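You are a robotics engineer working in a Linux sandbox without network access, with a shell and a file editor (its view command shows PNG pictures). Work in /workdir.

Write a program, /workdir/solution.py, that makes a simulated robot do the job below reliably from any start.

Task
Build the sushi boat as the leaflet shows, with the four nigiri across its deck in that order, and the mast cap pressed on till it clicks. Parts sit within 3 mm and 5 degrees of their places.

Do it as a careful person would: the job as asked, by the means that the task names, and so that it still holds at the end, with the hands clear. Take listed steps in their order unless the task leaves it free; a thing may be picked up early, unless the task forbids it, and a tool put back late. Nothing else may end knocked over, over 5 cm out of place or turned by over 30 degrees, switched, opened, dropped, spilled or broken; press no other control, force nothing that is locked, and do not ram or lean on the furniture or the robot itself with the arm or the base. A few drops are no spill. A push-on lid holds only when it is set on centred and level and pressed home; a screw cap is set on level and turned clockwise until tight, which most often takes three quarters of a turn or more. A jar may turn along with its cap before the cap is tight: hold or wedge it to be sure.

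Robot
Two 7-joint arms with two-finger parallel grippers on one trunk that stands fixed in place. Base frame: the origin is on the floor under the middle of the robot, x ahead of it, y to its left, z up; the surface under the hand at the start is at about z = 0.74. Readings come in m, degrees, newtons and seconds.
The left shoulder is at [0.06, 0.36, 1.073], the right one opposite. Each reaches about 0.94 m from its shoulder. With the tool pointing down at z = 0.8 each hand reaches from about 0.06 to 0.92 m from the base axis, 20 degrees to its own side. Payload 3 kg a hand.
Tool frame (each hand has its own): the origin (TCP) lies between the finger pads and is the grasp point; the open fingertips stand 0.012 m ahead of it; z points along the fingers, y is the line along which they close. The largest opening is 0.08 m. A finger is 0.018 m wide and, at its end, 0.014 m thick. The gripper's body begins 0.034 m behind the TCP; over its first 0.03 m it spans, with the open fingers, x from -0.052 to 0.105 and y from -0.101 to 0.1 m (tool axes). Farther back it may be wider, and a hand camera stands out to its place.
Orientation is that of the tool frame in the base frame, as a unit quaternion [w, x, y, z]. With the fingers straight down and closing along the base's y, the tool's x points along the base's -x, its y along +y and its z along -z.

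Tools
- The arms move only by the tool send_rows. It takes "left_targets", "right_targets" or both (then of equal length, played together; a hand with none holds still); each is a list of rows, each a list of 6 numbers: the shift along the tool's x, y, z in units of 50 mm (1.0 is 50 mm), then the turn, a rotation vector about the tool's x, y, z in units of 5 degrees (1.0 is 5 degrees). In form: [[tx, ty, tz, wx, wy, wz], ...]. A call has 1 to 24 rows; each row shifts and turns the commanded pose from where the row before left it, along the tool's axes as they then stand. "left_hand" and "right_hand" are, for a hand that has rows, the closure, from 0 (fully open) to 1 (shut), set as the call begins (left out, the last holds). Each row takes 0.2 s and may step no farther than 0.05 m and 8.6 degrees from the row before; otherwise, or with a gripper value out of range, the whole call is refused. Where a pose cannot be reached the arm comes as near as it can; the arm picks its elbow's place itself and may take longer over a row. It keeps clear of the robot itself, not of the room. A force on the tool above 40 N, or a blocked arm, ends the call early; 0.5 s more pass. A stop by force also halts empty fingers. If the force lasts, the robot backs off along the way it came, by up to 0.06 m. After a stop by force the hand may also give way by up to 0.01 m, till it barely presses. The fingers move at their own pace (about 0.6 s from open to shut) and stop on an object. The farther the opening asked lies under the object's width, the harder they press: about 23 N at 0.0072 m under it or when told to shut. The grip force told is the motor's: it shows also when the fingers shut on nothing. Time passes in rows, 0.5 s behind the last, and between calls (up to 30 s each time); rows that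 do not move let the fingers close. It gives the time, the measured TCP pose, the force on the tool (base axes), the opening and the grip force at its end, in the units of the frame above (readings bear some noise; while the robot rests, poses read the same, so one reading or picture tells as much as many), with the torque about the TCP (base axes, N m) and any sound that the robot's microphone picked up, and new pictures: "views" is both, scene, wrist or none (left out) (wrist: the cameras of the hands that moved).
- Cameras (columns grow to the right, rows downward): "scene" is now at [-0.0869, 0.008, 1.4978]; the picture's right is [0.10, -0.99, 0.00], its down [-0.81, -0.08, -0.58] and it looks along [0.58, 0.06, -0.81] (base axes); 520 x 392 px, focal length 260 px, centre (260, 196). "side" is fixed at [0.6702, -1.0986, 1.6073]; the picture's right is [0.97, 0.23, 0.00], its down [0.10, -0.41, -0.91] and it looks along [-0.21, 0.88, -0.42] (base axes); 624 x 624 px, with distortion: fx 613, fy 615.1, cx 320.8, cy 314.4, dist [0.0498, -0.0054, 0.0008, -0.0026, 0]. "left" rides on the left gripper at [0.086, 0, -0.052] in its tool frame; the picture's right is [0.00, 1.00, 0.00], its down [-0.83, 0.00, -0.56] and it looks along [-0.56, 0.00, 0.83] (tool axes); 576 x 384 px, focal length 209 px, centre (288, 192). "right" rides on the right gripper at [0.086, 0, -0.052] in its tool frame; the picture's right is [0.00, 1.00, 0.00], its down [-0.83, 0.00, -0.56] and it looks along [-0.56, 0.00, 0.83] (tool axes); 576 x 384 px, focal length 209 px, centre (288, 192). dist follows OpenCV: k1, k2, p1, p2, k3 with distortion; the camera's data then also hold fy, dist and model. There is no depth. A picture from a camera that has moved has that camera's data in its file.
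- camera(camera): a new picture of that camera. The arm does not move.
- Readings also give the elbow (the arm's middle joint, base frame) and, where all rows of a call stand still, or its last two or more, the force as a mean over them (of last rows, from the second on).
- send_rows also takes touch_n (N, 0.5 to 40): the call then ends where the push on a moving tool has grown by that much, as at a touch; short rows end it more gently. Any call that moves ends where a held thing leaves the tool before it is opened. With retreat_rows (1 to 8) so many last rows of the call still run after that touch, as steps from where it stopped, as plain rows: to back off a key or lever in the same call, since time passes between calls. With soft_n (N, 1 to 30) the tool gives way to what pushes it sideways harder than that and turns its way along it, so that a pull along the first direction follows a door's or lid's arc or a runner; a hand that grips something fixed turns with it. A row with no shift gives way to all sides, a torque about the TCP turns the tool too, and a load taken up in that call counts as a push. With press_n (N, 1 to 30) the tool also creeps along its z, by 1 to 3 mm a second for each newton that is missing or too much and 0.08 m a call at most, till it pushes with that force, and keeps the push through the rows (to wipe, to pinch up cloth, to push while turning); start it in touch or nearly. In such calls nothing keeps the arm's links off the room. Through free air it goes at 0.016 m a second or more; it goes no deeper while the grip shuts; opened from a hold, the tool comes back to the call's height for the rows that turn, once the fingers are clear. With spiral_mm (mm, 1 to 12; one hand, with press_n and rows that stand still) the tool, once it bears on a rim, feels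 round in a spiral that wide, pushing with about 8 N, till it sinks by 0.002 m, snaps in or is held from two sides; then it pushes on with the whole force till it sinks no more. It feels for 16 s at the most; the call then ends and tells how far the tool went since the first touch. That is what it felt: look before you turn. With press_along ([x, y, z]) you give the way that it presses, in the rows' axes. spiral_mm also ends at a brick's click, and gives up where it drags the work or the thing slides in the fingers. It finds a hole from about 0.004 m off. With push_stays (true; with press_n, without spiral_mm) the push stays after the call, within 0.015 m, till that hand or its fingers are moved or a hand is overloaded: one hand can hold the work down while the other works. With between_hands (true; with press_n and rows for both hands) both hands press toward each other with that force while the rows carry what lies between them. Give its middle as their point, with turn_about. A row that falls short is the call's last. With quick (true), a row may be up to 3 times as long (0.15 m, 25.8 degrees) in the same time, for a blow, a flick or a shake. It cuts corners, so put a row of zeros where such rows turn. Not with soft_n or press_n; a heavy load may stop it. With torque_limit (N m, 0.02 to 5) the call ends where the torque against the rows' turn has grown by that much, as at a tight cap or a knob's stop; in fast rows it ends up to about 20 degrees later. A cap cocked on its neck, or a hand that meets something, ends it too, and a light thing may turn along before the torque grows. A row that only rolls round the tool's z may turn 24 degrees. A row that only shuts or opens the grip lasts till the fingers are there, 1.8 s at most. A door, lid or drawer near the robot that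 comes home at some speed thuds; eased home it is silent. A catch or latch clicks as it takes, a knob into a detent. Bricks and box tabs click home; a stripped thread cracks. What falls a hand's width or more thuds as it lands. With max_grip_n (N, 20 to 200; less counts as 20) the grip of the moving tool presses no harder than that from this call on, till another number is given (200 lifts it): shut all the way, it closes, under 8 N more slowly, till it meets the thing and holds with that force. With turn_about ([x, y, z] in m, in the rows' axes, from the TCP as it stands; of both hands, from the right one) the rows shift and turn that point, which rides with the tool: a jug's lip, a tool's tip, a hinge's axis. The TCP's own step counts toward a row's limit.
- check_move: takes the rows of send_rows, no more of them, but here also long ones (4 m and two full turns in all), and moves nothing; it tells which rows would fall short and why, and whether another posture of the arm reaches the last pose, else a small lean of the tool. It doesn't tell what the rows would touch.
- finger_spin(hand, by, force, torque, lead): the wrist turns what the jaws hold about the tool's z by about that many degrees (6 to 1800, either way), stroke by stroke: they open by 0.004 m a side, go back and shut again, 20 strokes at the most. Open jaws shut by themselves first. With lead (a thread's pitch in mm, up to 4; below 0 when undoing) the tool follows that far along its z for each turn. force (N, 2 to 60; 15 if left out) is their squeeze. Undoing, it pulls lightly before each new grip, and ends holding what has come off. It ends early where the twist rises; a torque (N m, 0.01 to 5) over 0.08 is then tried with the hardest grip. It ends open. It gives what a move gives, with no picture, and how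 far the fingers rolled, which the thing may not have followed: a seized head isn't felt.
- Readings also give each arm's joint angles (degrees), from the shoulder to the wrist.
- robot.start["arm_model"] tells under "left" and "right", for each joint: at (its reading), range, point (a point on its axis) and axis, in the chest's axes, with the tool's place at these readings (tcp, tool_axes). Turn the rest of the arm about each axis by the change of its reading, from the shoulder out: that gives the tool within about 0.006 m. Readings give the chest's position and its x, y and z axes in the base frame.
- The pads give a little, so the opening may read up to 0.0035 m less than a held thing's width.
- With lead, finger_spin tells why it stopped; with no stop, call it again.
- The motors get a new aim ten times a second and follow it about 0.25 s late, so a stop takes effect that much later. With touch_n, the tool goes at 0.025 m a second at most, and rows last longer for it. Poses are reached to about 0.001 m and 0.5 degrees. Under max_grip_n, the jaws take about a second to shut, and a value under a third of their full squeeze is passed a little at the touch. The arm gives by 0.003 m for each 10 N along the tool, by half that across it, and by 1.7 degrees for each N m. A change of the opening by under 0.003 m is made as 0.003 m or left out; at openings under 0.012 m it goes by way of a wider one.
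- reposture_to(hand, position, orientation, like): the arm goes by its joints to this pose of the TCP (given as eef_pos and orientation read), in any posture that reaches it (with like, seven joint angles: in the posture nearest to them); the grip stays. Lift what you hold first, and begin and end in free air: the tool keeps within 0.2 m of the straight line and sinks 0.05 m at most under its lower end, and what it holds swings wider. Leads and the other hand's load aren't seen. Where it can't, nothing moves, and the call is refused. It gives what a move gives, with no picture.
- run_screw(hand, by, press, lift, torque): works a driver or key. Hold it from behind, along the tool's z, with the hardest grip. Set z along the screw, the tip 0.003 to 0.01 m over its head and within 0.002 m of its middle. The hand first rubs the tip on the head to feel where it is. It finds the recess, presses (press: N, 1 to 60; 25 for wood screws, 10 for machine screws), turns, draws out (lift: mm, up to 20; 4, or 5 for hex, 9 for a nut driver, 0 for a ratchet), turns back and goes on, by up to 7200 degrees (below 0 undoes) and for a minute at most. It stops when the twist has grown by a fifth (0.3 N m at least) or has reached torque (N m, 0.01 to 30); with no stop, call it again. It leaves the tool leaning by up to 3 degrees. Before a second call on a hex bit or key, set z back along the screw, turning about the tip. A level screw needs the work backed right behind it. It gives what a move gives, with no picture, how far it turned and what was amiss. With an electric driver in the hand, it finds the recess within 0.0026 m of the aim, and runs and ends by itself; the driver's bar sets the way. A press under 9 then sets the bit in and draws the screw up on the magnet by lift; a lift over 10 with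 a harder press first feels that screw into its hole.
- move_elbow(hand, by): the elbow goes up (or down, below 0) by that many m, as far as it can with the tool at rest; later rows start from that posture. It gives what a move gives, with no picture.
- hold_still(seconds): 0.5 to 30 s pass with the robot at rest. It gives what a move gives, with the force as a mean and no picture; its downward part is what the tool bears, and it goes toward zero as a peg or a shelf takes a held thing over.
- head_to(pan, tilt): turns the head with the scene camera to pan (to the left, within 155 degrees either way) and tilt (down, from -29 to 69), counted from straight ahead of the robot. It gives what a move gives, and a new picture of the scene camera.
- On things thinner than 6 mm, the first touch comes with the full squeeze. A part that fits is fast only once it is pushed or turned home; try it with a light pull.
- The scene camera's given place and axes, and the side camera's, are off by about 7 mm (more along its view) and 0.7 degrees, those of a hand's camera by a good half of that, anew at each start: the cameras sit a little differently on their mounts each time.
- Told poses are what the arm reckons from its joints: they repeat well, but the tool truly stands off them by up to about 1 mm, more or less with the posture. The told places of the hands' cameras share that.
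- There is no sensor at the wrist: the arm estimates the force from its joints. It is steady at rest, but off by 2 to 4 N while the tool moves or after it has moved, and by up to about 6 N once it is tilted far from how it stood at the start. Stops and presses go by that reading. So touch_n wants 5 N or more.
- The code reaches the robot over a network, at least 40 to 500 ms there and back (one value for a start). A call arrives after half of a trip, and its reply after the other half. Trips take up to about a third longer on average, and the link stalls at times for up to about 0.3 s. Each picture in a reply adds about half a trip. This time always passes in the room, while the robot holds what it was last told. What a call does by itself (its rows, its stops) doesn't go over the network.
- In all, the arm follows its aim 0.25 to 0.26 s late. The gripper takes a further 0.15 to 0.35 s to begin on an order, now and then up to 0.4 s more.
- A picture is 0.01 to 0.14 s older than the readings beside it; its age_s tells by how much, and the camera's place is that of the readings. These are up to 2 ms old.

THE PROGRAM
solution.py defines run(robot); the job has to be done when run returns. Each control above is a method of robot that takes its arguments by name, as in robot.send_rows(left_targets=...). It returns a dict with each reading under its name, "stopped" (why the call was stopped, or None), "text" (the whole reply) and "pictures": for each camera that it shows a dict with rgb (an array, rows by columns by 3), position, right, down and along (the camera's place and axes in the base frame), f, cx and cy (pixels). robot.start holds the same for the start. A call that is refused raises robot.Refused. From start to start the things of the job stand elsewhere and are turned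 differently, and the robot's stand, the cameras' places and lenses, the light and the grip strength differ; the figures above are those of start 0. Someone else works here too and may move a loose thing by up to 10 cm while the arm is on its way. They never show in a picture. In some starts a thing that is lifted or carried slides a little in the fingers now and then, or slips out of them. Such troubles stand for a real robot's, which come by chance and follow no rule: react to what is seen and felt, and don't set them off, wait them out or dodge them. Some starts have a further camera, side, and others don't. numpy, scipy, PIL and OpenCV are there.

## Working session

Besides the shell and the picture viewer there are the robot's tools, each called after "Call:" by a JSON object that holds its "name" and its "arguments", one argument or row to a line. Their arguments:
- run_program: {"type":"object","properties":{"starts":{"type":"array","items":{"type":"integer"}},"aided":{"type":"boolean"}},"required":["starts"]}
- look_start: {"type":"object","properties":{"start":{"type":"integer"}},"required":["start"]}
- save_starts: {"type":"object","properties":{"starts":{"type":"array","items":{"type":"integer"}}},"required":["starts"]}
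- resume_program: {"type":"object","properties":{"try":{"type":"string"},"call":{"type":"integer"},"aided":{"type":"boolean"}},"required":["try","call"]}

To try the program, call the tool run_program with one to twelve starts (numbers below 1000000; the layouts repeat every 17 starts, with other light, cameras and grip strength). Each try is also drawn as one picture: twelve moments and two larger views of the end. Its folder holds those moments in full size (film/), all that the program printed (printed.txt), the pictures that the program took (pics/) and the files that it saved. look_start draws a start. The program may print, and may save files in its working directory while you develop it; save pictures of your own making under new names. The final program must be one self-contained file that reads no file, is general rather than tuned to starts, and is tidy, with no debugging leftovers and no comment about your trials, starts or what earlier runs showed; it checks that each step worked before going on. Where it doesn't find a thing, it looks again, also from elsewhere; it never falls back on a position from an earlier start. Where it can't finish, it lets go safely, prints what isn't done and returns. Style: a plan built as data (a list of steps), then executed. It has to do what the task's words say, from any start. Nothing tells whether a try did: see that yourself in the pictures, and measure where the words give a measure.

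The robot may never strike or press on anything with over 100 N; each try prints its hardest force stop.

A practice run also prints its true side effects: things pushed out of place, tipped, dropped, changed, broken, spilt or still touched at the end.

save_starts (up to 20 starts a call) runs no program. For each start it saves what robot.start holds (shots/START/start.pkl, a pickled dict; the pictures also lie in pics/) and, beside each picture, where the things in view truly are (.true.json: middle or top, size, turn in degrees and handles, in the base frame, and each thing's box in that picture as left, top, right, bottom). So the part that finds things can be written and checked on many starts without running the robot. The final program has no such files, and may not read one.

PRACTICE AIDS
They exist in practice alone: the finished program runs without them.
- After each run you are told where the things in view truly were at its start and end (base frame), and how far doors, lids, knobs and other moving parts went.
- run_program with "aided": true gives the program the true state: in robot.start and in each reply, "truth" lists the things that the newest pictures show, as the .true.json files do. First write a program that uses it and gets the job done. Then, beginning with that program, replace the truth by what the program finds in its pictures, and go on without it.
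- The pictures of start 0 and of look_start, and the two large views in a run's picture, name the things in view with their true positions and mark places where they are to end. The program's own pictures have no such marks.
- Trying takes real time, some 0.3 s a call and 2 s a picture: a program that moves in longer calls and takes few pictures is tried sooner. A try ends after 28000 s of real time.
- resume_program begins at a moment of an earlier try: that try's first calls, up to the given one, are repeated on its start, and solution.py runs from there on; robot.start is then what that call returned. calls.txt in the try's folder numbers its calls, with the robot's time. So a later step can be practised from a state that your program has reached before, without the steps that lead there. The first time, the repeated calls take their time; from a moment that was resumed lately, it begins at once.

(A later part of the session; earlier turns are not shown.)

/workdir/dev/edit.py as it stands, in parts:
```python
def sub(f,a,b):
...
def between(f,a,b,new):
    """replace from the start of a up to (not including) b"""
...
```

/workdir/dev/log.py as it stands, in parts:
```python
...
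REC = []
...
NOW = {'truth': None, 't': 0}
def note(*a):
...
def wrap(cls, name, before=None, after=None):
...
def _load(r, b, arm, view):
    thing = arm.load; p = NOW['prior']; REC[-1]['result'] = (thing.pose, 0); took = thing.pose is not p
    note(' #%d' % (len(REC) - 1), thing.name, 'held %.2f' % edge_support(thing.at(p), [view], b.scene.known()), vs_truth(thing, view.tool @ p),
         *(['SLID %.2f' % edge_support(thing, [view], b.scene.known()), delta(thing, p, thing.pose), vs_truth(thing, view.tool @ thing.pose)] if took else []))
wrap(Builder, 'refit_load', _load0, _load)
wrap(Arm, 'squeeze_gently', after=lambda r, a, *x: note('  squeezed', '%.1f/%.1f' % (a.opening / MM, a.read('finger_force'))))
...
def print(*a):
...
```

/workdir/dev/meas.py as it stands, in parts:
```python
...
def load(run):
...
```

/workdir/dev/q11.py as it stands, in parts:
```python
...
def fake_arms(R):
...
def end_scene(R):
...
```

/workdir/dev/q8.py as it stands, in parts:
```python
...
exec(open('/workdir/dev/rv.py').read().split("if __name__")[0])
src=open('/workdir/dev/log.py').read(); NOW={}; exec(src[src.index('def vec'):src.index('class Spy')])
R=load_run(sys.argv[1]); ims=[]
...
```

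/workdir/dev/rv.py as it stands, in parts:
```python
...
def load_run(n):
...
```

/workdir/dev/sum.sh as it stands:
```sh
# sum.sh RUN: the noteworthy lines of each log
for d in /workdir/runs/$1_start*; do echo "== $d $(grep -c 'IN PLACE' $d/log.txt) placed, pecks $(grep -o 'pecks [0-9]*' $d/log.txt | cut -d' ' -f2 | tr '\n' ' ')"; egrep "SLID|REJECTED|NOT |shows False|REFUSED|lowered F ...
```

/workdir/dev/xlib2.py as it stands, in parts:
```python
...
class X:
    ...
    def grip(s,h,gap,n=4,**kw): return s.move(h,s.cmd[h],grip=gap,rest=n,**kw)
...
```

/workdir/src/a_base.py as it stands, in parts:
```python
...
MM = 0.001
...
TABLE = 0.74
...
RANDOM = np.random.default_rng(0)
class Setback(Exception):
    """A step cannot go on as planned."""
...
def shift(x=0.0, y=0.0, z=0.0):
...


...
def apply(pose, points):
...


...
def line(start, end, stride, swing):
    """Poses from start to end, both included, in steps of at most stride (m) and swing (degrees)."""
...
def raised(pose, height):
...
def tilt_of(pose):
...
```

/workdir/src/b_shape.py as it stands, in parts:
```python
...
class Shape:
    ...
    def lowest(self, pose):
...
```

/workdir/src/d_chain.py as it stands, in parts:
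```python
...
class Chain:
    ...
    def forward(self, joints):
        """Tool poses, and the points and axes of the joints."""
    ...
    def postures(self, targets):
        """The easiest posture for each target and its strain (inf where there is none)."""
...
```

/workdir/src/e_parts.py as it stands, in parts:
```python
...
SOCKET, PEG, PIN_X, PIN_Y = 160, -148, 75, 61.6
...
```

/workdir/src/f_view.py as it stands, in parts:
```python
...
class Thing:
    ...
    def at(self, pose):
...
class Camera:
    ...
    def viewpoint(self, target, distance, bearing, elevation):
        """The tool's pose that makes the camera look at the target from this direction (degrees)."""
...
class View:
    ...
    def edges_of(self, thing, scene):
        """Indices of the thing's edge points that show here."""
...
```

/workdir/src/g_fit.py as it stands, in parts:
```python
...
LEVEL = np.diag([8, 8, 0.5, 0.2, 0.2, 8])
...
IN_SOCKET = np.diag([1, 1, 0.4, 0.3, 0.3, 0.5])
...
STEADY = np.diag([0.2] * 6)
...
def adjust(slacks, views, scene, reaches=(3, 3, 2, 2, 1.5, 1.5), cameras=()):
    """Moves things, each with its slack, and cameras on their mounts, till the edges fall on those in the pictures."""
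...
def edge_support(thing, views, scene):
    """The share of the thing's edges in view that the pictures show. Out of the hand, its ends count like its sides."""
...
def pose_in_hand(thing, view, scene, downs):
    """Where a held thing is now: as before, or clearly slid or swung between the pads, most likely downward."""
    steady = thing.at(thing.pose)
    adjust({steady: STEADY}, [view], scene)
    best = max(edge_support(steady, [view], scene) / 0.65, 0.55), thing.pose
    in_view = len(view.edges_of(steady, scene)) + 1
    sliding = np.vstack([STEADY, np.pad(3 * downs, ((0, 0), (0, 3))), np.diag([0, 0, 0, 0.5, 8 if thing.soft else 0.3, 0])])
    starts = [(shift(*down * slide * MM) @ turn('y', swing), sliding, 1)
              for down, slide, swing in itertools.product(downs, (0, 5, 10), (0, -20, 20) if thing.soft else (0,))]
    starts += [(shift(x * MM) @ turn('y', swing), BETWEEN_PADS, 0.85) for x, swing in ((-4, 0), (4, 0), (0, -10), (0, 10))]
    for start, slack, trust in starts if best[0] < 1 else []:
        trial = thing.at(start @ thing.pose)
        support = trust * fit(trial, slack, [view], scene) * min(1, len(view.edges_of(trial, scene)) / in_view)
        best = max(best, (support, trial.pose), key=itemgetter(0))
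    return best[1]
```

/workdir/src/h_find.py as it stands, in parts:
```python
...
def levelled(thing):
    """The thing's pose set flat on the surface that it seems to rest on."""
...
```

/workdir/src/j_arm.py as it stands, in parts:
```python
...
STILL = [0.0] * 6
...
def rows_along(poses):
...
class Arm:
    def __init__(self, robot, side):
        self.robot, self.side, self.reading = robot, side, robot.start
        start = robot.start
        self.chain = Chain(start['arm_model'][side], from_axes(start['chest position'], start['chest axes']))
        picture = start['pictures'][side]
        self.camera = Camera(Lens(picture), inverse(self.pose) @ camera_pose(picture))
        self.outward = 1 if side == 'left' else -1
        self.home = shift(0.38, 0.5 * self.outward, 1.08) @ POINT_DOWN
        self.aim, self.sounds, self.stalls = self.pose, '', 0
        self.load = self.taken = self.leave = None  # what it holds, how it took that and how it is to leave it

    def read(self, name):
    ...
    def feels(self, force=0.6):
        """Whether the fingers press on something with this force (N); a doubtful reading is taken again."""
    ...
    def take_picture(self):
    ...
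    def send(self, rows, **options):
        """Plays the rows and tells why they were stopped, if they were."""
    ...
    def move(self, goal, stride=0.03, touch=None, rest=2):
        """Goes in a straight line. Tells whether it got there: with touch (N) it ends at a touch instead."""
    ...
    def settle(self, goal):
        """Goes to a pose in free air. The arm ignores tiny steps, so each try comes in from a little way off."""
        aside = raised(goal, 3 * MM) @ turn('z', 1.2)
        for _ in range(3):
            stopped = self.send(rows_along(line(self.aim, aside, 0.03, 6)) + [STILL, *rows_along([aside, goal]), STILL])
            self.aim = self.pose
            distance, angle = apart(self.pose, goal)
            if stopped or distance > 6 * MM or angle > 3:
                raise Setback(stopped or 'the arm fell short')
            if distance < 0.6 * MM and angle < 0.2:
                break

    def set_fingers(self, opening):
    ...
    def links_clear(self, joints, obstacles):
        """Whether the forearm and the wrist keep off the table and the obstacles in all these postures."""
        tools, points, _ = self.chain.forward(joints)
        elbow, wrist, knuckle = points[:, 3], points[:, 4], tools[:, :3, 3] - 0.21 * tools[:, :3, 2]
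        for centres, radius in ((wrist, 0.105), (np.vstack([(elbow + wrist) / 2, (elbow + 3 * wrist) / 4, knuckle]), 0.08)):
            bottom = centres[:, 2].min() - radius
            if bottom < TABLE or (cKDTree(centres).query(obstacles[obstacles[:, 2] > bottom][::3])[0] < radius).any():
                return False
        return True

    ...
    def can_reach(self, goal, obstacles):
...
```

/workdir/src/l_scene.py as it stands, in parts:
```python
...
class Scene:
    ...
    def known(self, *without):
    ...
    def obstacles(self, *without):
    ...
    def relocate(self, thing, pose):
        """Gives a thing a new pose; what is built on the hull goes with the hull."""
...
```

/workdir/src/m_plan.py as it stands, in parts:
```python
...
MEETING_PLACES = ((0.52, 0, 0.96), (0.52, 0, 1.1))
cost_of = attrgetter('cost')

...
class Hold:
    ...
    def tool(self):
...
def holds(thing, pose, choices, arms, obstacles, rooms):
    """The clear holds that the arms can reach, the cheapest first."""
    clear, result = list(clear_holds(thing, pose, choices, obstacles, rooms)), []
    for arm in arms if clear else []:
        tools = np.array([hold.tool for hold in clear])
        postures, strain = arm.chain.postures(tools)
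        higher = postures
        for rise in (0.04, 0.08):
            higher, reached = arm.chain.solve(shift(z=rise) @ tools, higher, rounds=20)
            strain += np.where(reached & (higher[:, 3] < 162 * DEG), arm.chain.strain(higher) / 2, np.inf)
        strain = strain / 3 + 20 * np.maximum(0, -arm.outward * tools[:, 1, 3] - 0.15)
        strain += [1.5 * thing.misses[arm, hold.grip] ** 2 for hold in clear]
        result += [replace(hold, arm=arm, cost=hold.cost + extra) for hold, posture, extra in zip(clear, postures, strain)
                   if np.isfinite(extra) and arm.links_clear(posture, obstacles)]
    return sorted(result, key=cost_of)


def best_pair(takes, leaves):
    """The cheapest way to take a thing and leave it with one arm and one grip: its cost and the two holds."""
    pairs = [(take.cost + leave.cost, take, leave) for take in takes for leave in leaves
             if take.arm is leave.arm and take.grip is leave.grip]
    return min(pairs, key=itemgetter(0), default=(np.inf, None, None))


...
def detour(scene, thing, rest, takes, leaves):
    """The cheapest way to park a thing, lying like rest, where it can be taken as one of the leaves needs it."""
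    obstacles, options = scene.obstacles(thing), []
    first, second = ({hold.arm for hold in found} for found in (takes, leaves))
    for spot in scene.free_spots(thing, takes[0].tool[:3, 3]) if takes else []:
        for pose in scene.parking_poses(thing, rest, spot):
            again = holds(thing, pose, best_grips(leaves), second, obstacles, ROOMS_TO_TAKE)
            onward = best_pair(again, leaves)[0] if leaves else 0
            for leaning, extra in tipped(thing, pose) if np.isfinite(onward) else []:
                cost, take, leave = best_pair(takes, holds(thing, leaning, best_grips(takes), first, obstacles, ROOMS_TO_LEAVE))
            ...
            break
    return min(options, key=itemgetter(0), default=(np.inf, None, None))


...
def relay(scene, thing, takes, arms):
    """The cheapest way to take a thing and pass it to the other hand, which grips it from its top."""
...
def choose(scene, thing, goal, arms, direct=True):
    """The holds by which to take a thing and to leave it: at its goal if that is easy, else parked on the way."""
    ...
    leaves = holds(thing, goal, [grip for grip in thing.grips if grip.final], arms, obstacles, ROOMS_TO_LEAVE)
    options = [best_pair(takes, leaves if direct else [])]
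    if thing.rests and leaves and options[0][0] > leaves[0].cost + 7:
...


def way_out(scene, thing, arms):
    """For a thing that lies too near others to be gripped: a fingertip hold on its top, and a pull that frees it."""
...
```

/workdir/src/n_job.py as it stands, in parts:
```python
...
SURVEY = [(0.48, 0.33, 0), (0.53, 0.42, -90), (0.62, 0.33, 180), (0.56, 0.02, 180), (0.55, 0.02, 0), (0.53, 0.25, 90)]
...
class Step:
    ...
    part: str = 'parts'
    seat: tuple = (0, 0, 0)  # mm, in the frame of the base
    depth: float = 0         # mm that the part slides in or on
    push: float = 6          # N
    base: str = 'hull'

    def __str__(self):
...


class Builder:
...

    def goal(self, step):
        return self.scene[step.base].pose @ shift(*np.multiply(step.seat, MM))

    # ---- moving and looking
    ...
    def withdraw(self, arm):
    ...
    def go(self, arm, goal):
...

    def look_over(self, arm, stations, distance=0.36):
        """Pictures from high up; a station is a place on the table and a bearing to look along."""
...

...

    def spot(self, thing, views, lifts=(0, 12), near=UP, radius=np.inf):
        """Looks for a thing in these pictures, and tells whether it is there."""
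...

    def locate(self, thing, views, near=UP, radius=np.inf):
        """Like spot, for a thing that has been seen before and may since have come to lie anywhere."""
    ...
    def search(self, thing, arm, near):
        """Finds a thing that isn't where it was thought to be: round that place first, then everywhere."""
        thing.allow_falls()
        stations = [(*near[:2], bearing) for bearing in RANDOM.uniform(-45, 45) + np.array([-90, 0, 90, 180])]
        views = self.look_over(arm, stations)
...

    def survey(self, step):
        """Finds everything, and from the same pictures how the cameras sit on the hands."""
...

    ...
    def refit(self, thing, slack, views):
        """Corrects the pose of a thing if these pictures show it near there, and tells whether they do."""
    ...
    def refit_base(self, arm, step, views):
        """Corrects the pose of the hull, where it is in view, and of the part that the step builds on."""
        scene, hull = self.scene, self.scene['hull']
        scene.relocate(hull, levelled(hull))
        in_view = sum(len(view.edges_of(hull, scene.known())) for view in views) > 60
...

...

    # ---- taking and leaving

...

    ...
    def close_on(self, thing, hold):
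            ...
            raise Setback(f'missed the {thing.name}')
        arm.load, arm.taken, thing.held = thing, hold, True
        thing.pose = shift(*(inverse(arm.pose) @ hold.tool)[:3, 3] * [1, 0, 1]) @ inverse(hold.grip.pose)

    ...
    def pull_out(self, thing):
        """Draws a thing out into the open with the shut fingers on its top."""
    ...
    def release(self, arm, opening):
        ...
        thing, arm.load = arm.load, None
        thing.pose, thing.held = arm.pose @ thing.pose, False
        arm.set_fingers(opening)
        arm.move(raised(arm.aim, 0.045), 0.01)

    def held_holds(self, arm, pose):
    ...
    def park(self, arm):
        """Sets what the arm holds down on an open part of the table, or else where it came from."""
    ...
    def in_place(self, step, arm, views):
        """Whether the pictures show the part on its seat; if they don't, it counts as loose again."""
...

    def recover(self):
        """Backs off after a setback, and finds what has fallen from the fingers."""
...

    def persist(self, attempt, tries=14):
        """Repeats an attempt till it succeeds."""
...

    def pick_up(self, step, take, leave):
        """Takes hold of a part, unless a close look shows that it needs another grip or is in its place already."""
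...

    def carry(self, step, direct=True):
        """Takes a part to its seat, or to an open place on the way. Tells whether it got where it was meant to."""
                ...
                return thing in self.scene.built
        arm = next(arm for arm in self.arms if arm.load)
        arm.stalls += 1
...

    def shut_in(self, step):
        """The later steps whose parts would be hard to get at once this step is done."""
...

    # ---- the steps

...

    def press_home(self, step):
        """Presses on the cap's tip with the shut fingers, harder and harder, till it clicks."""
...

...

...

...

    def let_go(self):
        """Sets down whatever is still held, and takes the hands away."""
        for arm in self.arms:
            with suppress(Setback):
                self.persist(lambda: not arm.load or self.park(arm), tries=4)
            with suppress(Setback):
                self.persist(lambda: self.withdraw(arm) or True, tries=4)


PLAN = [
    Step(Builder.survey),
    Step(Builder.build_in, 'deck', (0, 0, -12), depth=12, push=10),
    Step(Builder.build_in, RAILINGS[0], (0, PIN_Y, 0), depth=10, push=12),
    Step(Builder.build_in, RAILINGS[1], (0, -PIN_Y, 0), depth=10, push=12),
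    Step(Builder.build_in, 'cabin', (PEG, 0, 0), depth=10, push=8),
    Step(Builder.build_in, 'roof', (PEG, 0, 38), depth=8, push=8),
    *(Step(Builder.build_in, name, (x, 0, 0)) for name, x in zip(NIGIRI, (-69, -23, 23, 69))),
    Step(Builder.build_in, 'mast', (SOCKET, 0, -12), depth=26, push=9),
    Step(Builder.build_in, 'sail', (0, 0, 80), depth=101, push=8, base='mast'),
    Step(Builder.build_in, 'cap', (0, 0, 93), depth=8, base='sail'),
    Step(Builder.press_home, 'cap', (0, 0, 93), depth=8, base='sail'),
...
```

```bash
cd /workdir && grep -h -B2 -A2 "#81 tuna" runs/037_start61/log.txt | cut -c1-150; grep -h -B1 -A2 "#75 roof" runs/035_start7/log.txt | cut -c1-150; grep -h -B1 -A2 "#75 tuna" runs/030_start37/log.txt | cut -c1-150; egrep -h "SLID|REJECTED|NOT |shows False|lowered False|PRINT|SEARCH|PARK" runs/037_start{52,55,59,61,66,58}/log.txt | sed -E 's/ yaw[^ ]* tilt[^ ]*//g' | cut -c1-140; python dev/rv.py 37_61 81
```

```text
 844.1  #79 tuna held 0.77 err[0.3 -0.4 0.4] yaw-0.1 tilt0/0
 844.1  #80 hull  0.68>0.68  [-0.0 0.0 0.1 -0.1 -0.0 -0.0] err[-0.1 -0.7 0.0] yaw0.0 tilt0/0
 850.8  #81 tuna held 0.00 err[-0.4 -0.7 -0.0] yaw0.4 tilt0/0
 850.8  #82 hull  0.68>0.68  [-0.0 -0.0 0.1 -0.1 -0.0 -0.0] err[-0.1 -0.7 0.0] yaw0.0 tilt0/0
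 858.0   lowered True pecks 1 at [-0.3 0.1 0.6 -0.1 0.3 0.4]
 873.0 GRASP roof
 891.5  #75 roof held 0.00 err[-0.9 0.8 -0.2] yaw-0.3 tilt0/0
 891.5   gap53.7 force32.5 in hand [0.1 0.0 0.1 0.0 0.0 0.0]
 891.5 INSERT roof call 433
 539.5  #74 hull  0.73>0.74  [-0.0 -0.0 0.0 -0.1 -0.1 -0.0] err[-0.6 0.4 -0.0] yaw-0.6 tilt0/0
 544.1  #75 tuna held 0.00 err[0.2 -0.4 0.3] yaw0.5 tilt0/0
 544.1  #76 hull  0.74>0.74  [-0.0 -0.0 0.0 -0.1 -0.1 -0.0] err[-0.6 0.4 -0.0] yaw-0.6 tilt0/0
 550.8   lowered True pecks 1 at [-0.2 0.7 0.1 -0.0 -0.0 -0.0]
 394.8 PRINT moved: cabin 95 at 394.8
 618.6   lowered False pecks 1 at [0.1 0.0 17.8 0.3 0.2 -0.0]
 726.0  #80 tuna held 0.27 err[0.3 -0.3 1.1] SLID 0.82 [-0.3 -0.1 1.3 0.2 -0.4 0.0] err[0.2 -0.6 -0.2]
 794.2 PARK prawn
 804.7  #91 prawn held 0.87 err[-0.3 -0.2 0.1] SLID 1.00 [-1.7 -0.2 2.2 -0.1 1.2 -0.1] err[-0.4 0.9 -2.4]
 784.4 PARK prawn
 923.3  #103 mackerel held 0.41 err[0.8 1.6 0.3] SLID 0.93 [-0.4 0.4 1.2 0.8 4.7 0.1] err[0.6 1.1 -1.0]
 214.1 PARK railing
 661.2  #63 roof held 0.23 err[-1.8 -0.5 1.8] SLID 0.81 [0.9 0.0 2.3 0.0 -4.5 0.0] err[-0.6 -0.5 -0.6]
 739.6 PARK tuna
 911.0 PRINT Setback: the omelette slipped out
 918.8 SEARCH omelette
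1013.2  #94 omelette held 0.22 err[0.0 -0.6 2.7] SLID 0.89 [-0.4 -0.1 2.7 -0.0 0.5 -0.1] err[-0.1 -0.5 0.0]
1170.6 PRINT Setback: a finger met something at the mackerel
1211.7 PARK mackerel
1527.6 PRINT moved: cap 65 at 1527.6
 116.3  #16 deck held 0.19 err[0.4 -0.5 7.7] SLID 0.77 [-0.2 -0.0 4.9 -1.7 1.1 0.2] err[0.7 -0.9 -0.2]
 810.6  #91 prawn held 0.22 err[0.2 -0.4 4.1] SLID 0.82 [0.2 -0.3 3.6 0.3 -2.7 -0.1] err[-0.2 -1.0 0.5]
 889.5  #101 mackerel held 0.18 err[0.2 0.0 5.2] SLID 0.94 [-3.9 0.0 5.8 0.1 1.0 -0.0] err[0.1 -1.6 -1.6]
1170.8 PARK cap
1221.0 PRINT Setback: stopped in row 6 (right hand): the held thing left the tool; the commanded pose is now the measured one
1225.4 SEARCH cap
```

View /workdir/v/d.png

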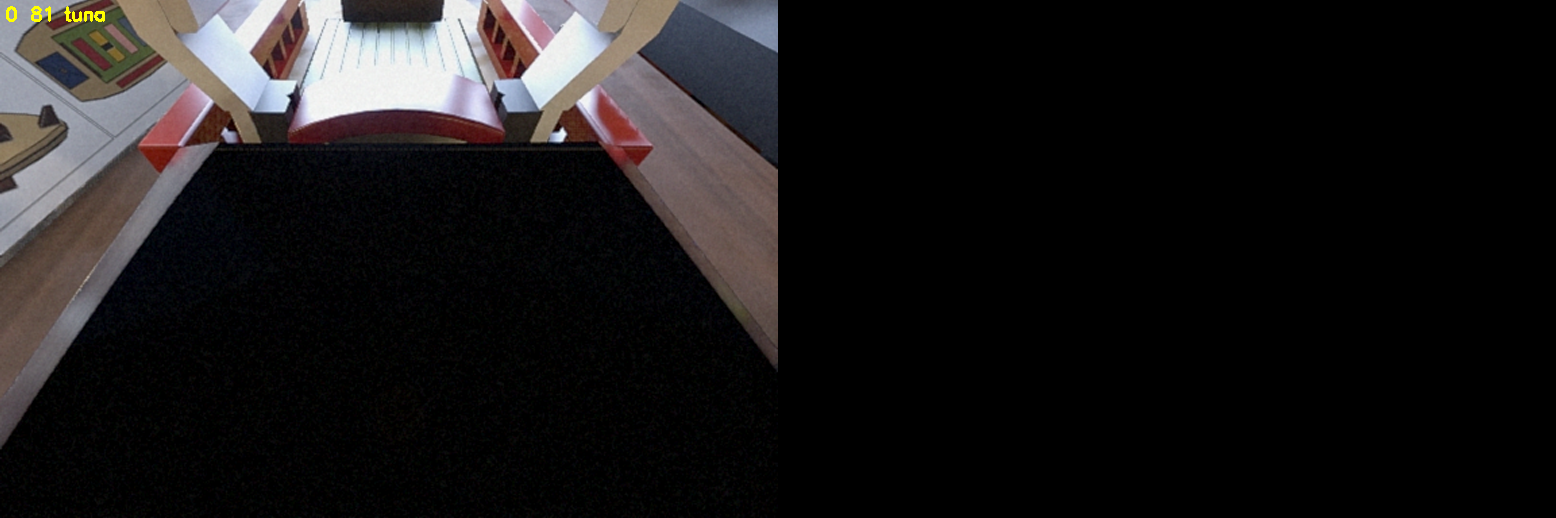

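```bash
cd /workdir && cp -r src keep/src_037 && python - <<'EOF'
exec(open('dev/edit.py').read())
# ---- fitting
sub('g_fit.py', '''    """Where a held thing is now: as before, or clearly slid or swung between the pads, most likely downward."""
    steady = thing.at(thing.pose)
    adjust({steady: STEADY}, [view], scene)
    best = max(edge_support(steady, [view], scene) / 0.65, 0.55), thing.pose
    in_view = len(view.edges_of(steady, scene)) + 1
''', '''    """Where a held thing is now: as before, or clearly slid or swung between the pads; None if it is neither."""
    steady = thing.at(thing.pose)
    adjust({steady: STEADY}, [view], scene)
    support, in_view = edge_support(steady, [view], scene), len(view.edges_of(steady, scene)) + 1
    absent = in_view > 15 and support < 0.3 * thing.sharpness
    best = max(support / 0.65, 0.55), None if absent else thing.pose
''')
# ---- arm
sub('j_arm.py', "self.aim, self.sounds, self.stalls = self.pose, '', 0", "self.aim, self.sounds, self.stalls, self.gripped = self.pose, '', 0, 0")
sub('j_arm.py', '''            stopped = self.send(rows_along(line(self.aim, aside, 0.03, 6)) + [STILL, *rows_along([aside, goal]), STILL])
''', '''            rows = rows_along(line(self.aim, aside, 0.005, 6)) + [STILL, *rows_along([aside, goal]), STILL]
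            stopped = self.send(rows, touch_n=15)
''')
sub('j_arm.py', '''        """Whether the forearm and the wrist keep off the table and the obstacles in all these postures."""
        tools, points, _ = self.chain.forward(joints)
        elbow, wrist, knuckle = points[:, 3], points[:, 4], tools[:, :3, 3] - 0.21 * tools[:, :3, 2]
''', '''        """Whether forearm and wrist keep off the other arm's column, the table and the obstacles in these postures."""
        tools, points, _ = self.chain.forward(joints)
        elbow, wrist, knuckle = points[:, 3], points[:, 4], tools[:, :3, 3] - 0.21 * tools[:, :3, 2]
        column = self.chain.points[0] * [1, -1, 1]
        if np.linalg.norm((np.vstack([wrist, knuckle, tools[:, :3, 3]]) - column)[:, :2], axis=1).min() < 0.21:
            return False
''')
# ---- planning
sub('m_plan.py', "1.5 * thing.misses[arm, hold.grip] ** 2", "2 * thing.misses[arm, hold.grip] ** 3")
between('m_plan.py', "    options = [best_pair(takes, leaves if direct else [])]", "def way_out", '''    best = best_pair(takes, leaves if direct else [])
    if thing.rests and leaves and best[0] > leaves[0].cost + 7:
        best = cheapest([best, detour(scene, thing, thing.rests[0], takes, leaves)])
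    if best[0] > HOPELESS and tilt_of(thing.pose) > 60 and not thing.soft:
        best = cheapest([best, relay(scene, thing, takes, arms)])
    if best[0] > HOPELESS and thing.rests:
        best = cheapest([best, detour(scene, thing, thing.rests[-1], takes, [])])
    return best


''')
s=open('src/m_plan.py').read()
s=s.replace("return min(options, key=itemgetter(0), default=(np.inf, None, None))","return cheapest(options)")
s=s.replace('''def best_pair(takes, leaves):
    """The cheapest way to take a thing and leave it with one arm and one grip: its cost and the two holds."""
    pairs = [(take.cost + leave.cost, take, leave) for take in takes for leave in leaves
             if take.arm is leave.arm and take.grip is leave.grip]
    return min(pairs, key=itemgetter(0), default=(np.inf, None, None))
''','''def cheapest(options):
    """An option is a cost, the hold by which to take a thing and the hold by which to leave it."""
    return min(options, key=itemgetter(0), default=(np.inf, None, None))


def best_pair(takes, leaves):
    """The cheapest way to take a thing and leave it with one arm and one grip."""
    return cheapest((take.cost + leave.cost, take, leave) for take in takes for leave in leaves
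                    if take.arm is leave.arm and take.grip is leave.grip)
''')
s=s.replace("cost_of = attrgetter('cost')","HOPELESS = 35  # the cost from which on any other way is worth a try\ncost_of = attrgetter('cost')")
open('src/m_plan.py','w').write(s)
# ---- job
J='n_job.py'
sub(J, '''    seat: tuple = (0, 0, 0)  # mm, in the frame of the base
    depth: float = 0         # mm that the part slides in or on
    push: float = 6          # N
    base: str = 'hull'
''', '''    seat: tuple = (0, 0, 0)  # mm, in the frame of the base
    depth: float = 0         # mm that the part slides in or on
    push: float = 6          # N
    on: str = 'hull'         # what bears the part
''')
sub(J, '''    def goal(self, step):
        return self.scene[step.base].pose @ shift(*np.multiply(step.seat, MM))
''', '''    def base(self, step):
        """The mast and the sail have some play, so each is the base for what goes on it; else the hull is."""
        return self.scene[step.on if self.scene[step.on].hangs else 'hull']

    def goal(self, step):
        return self.base(step).pose @ shift(*np.multiply(step.seat, MM))

    def arm_near(self, point):
        return self.arms[int(point[1] < 0)]
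''')
between(J, "    def look_over(", "    def spot(", '''    def look_over(self, arm, stations, distance):
        """Pictures from high up; a station is a point to look at and a bearing to look along."""
        views = []
        for point, bearing in stations:
            pose = arm.camera.viewpoint(np.array(point), distance, bearing, 70)
            if arm.can_reach(pose, self.scene.obstacles()):
                self.go(arm, pose)
                views.append(arm.take_picture())
        return views

    def look_round(self, arm, point, distance):
        first = RANDOM.uniform(-135, -45)
        return self.look_over(arm, [(point, first + 90 * k) for k in range(4)], distance)

    def look_everywhere(self, arms, distance=0.36):
        return [view for arm in arms for view in self.look_over(
            arm, [((x, arm.outward * y, TABLE), arm.outward * bearing) for x, y, bearing in SURVEY], distance)]

''')
between(J, "        stations = [(*near[:2], bearing)", "    def survey(", '''        for distance in (0.36, 0.24):
            views = self.look_round(arm, (*near[:2], TABLE), distance)
            if self.locate(thing, views, near, 0.2):
                return
        if not self.locate(thing, views + self.look_everywhere([arm] if arm.load else self.arms)):
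            raise Setback(f'cannot find the {thing.name}')

''')
between(J, "        scene, hull = self.scene, self.scene['hull']\n        scene.relocate", "    # ---- taking and leaving", '''        scene, hull, base = self.scene, self.scene['hull'], self.base(step)
        scene.relocate(hull, levelled(hull))
        in_view = sum(len(view.edges_of(hull, scene.known())) for view in views) > 60
        shown = not in_view or self.refit(hull, LEVEL, views)
        if not shown or (base is not hull and not self.refit(base, IN_SOCKET, views)):
            self.search(hull, arm, hull.middle)
            raise Setback(f'the {base.name} was not where it had been')

    def follow_load(self, arm, view):
        """Follows what the arm holds if it has slid in the fingers, and tells whether it still sits well there."""
        if not arm.feels() or arm.opening < 0.8 * arm.gripped:
            return False
        downs = -np.array([arm.pose[2, :3], arm.taken.tool[2, :3]])
        pose = pose_in_hand(arm.load, view, self.scene.known(), downs[:1 if downs[0] @ downs[1] > 0.97 else 2])
        if pose is not None:
            arm.load.pose = pose
        return pose is not None

    def refit_load(self, arm, view):
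        if not self.follow_load(arm, view):
            raise Setback(f'the {arm.load.name} has slipped')

''')
sub(J, "        arm.load, arm.taken, thing.held = thing, hold, True\n", "        arm.load, arm.taken, arm.gripped, thing.held = thing, hold, arm.opening, True\n")
sub(J, '''        thing.pose, thing.held = arm.pose @ thing.pose, False
        arm.set_fingers(opening)
''', '''        thing.pose, thing.held = arm.pose @ thing.pose, False
        thing.misses.clear()
        arm.set_fingers(opening)
''')
between(J, "    def recover(self):", "    def persist(", '''    def shed(self, arm):
        """Finds a load that has left the fingers. One that is still in them is first set back by touch alone."""
        thing, origin = arm.load, arm.taken
        if arm.feels():
            if np.linalg.norm((arm.aim - origin.tool)[:2, 3]) > 5 * MM:
                self.go(arm, raised(origin.tool, 0.06))
            arm.move(origin.tool, 0.002, touch=6)
        place = apply(arm.pose, thing.middle)
        arm.load, thing.held = None, False
        thing.pose = min(origin.pose, arm.leave.pose, key=lambda pose: np.linalg.norm(pose[:3, 3] - place))
        arm.set_fingers(origin.opening)
        arm.move(raised(arm.aim, 0.03), 0.01, touch=10)
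        self.search(thing, arm, place)

    def recover(self):
        """Backs off after a setback, and gives up a load that has slipped or that will go nowhere."""
        for arm in self.arms:
            if arm.load and (arm.stalls > 6 or not self.follow_load(arm, arm.take_picture())):
                self.shed(arm)
            elif arm.aim[2, 3] < 1.0:
                arm.move(raised(arm.aim, 0.03), 0.01, touch=10)

''')
between(J, "    def carry(self", "        arm = next(arm for arm in self.arms if arm.load)", '''    def ways(self, step, direct):
        """The holds to take and leave a part by. Where there are none, it is looked at anew, and then drawn out."""
        thing = self.scene[step.part]
        _, take, leave = choose(self.scene, thing, self.goal(step), self.arms, direct)
        if not take:
            self.search(thing, self.arm_near(thing.middle), thing.middle)
            _, take, leave = choose(self.scene, thing, self.goal(step), self.arms, direct)
        if not take:
            self.pull_out(thing)
            _, take, leave = choose(self.scene, thing, self.goal(step), self.arms, direct)
        return take, leave

    def carry(self, step, direct=True):
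        """Takes a part to its seat, or to an open place on the way. Tells whether it got where it was meant to."""
        thing = self.scene[step.part]
        if not thing.held:
            take, leave = self.ways(step, direct)
            if take:
                self.pick_up(step, take, leave)
            if not thing.held:
                return thing in self.scene.built
''')
between(J, "    # ---- the steps", "    def press_home(", '''    def stays(self, step, arm, views):
        """Whether a part that was built in is still in its place: by these pictures, or else by closer ones."""
        thing = self.scene[step.part]
        for distance in (None, 0.21, 0.18):
            with suppress(Setback):
                if self.in_place(step, arm, self.look_round(arm, thing.middle, distance) if distance else views):
                    return True
        self.scene.built = [part for part in self.scene.built if part is not thing]
        return False

    def undone(self, steps):
        """Those of the steps whose parts have left their places. What bears a part that is in place is so, too."""
        middle = apply(self.scene['hull'].pose, (-0.04, 0, 0))
        arm, sound = self.arm_near(middle), {'cap'} if self.clicked else set()
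        views = self.look_round(arm, middle, 0.24)
        for step in reversed(steps):
            if step.part in sound or self.stays(step, arm, views):
                sound |= {step.part, step.on}
        return [step for step in steps if step.part not in sound]

    def mend(self, steps):
        """Builds in again what has come undone of these steps, and tells whether nothing had."""
        undone = self.undone(steps)
        for step in reversed(undone):
            thing = self.scene[step.part]
            self.search(thing, self.arm_near(thing.middle), thing.middle)
            if step is not undone[0] and thing.shape.lowest(thing.pose) > TABLE + 0.02:
                self.persist(lambda: self.carry(step, direct=False))
        for step in undone:
            self.build_in(step)
        return not undone

    # ---- the steps

    def build_in(self, step):
        for later in self.shut_in(step):
            self.persist(lambda: self.carry(later, direct=False))
        try:
            self.persist(lambda: self.carry(step), tries=8)
        except Setback:
            self.let_go()
            self.inspect(step)
            self.persist(lambda: self.carry(step))

    def inspect(self, step):
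        """Looks over all that was built in before this step, and mends it if need be."""
        steps = [earlier for earlier in PLAN[:PLAN.index(step)] if earlier.action is Builder.build_in]
        self.persist(lambda: self.mend(steps), tries=5)

''')
sub(J, "self.persist(lambda: not arm.load or self.park(arm), tries=4)", "self.persist(lambda: not arm.load or self.put_away(arm), tries=10)") if 0 else None
between(J, "    def let_go(self):", "PLAN = [", '''    def let_go(self):
        """Sets down whatever is still held, and takes the hands away."""
        for arm in self.arms:
            with suppress(Setback):
                self.persist(lambda: not arm.load or self.park(arm), tries=4)
            with suppress(Setback):
                self.persist(lambda: not arm.load or self.shed(arm), tries=3)
            with suppress(Setback):
                self.persist(lambda: arm.at_home or self.withdraw(arm), tries=5)


''')
s=open('src/n_job.py').read()
s=s.replace("base='mast'","on='mast'").replace("base='sail'","on='sail'").replace("(PEG, 0, 38), depth=8, push=8)","(PEG, 0, 38), depth=8, push=8, on='cabin')").replace("Step(Builder.build_in, name, (x, 0, 0)) for","Step(Builder.build_in, name, (x, 0, 0), on='deck') for")
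s=s.replace("""    Step(Builder.press_home, 'cap', (0, 0, 93), depth=8, on='sail'),
""","""    Step(Builder.press_home, 'cap', (0, 0, 93), depth=8, on='sail'),
    Step(Builder.inspect),
""")
open('src/n_job.py','w').write(s)
sub('dev/log.py', "wrap(Builder, 'refit_load', _load0, _load)", "wrap(Builder, 'follow_load', _load0, _load)")
sub('dev/log.py', "    note(' #%d' % (len(REC) - 1), thing.name, 'held %.2f'", "    note(' #%d' % (len(REC) - 1), thing.name, 'ASKEW gap%.1f' % (arm.opening / MM) * (not r), 'held %.2f'")
open('dev/log.py','a').write("""wrap(Builder, 'shed', lambda b, a: note('SHED', a.load.name, 'gap%.1f' % (a.opening / MM)))
wrap(Builder, 'undone', lambda b, s: note('INSPECT call', NOW.get('call')), lambda r, b, s: note('UNDONE', [x.part for x in r]))
""")
EOF
grep -n "step.base" src/*.py; bash dev/build.sh dev/log.py; export OMP_NUM_THREADS=1 OPENBLAS_NUM_THREADS=1; cat > dev/q12.py <<'EOF'
exec(open('/workdir/dev/q11.py').read().split("if __name__=='__main__':\n    R=load_run('37_64')")[0])
R=load_run('37_64'); arms=fake_arms(R); S=end_scene(R); t=S['omelette']; goal=S['hull'].pose@shift(-.023)
for k in range(3):
    t0=time.time(); c,a,l=choose(S,t,goal,arms); print(c,a.arm.side,a.tool[:3,2],a.grip.width,l.parking,tilt_of(l.pose),l.pose[:3,3],time.time()-t0)
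    if not l.parking: break
    t.pose=levelled(t.at(l.pose))
EOF
python dev/q12.py
```

```text
2318 solution.py
6.609058500028325 right [ 0.  0. -1.] 0.06 True 89.99999999999999 [0.32 0.08 0.75] 3.032506227493286
11.534995680646745 right [-0.57 -0.   -0.82] 0.06 True 21.999999999999996 [0.33 0.08 0.74] 1.1524755954742432
4.8339209589024785e-06 right [ 0.  0. -1.] 0.06 False 0.03739891151575976 [0.54 0.13 0.79] 0.9972131252288818
```

```bash
cd /workdir && cp solution.py keep/dev_038.py
```

```text
(no output)
```

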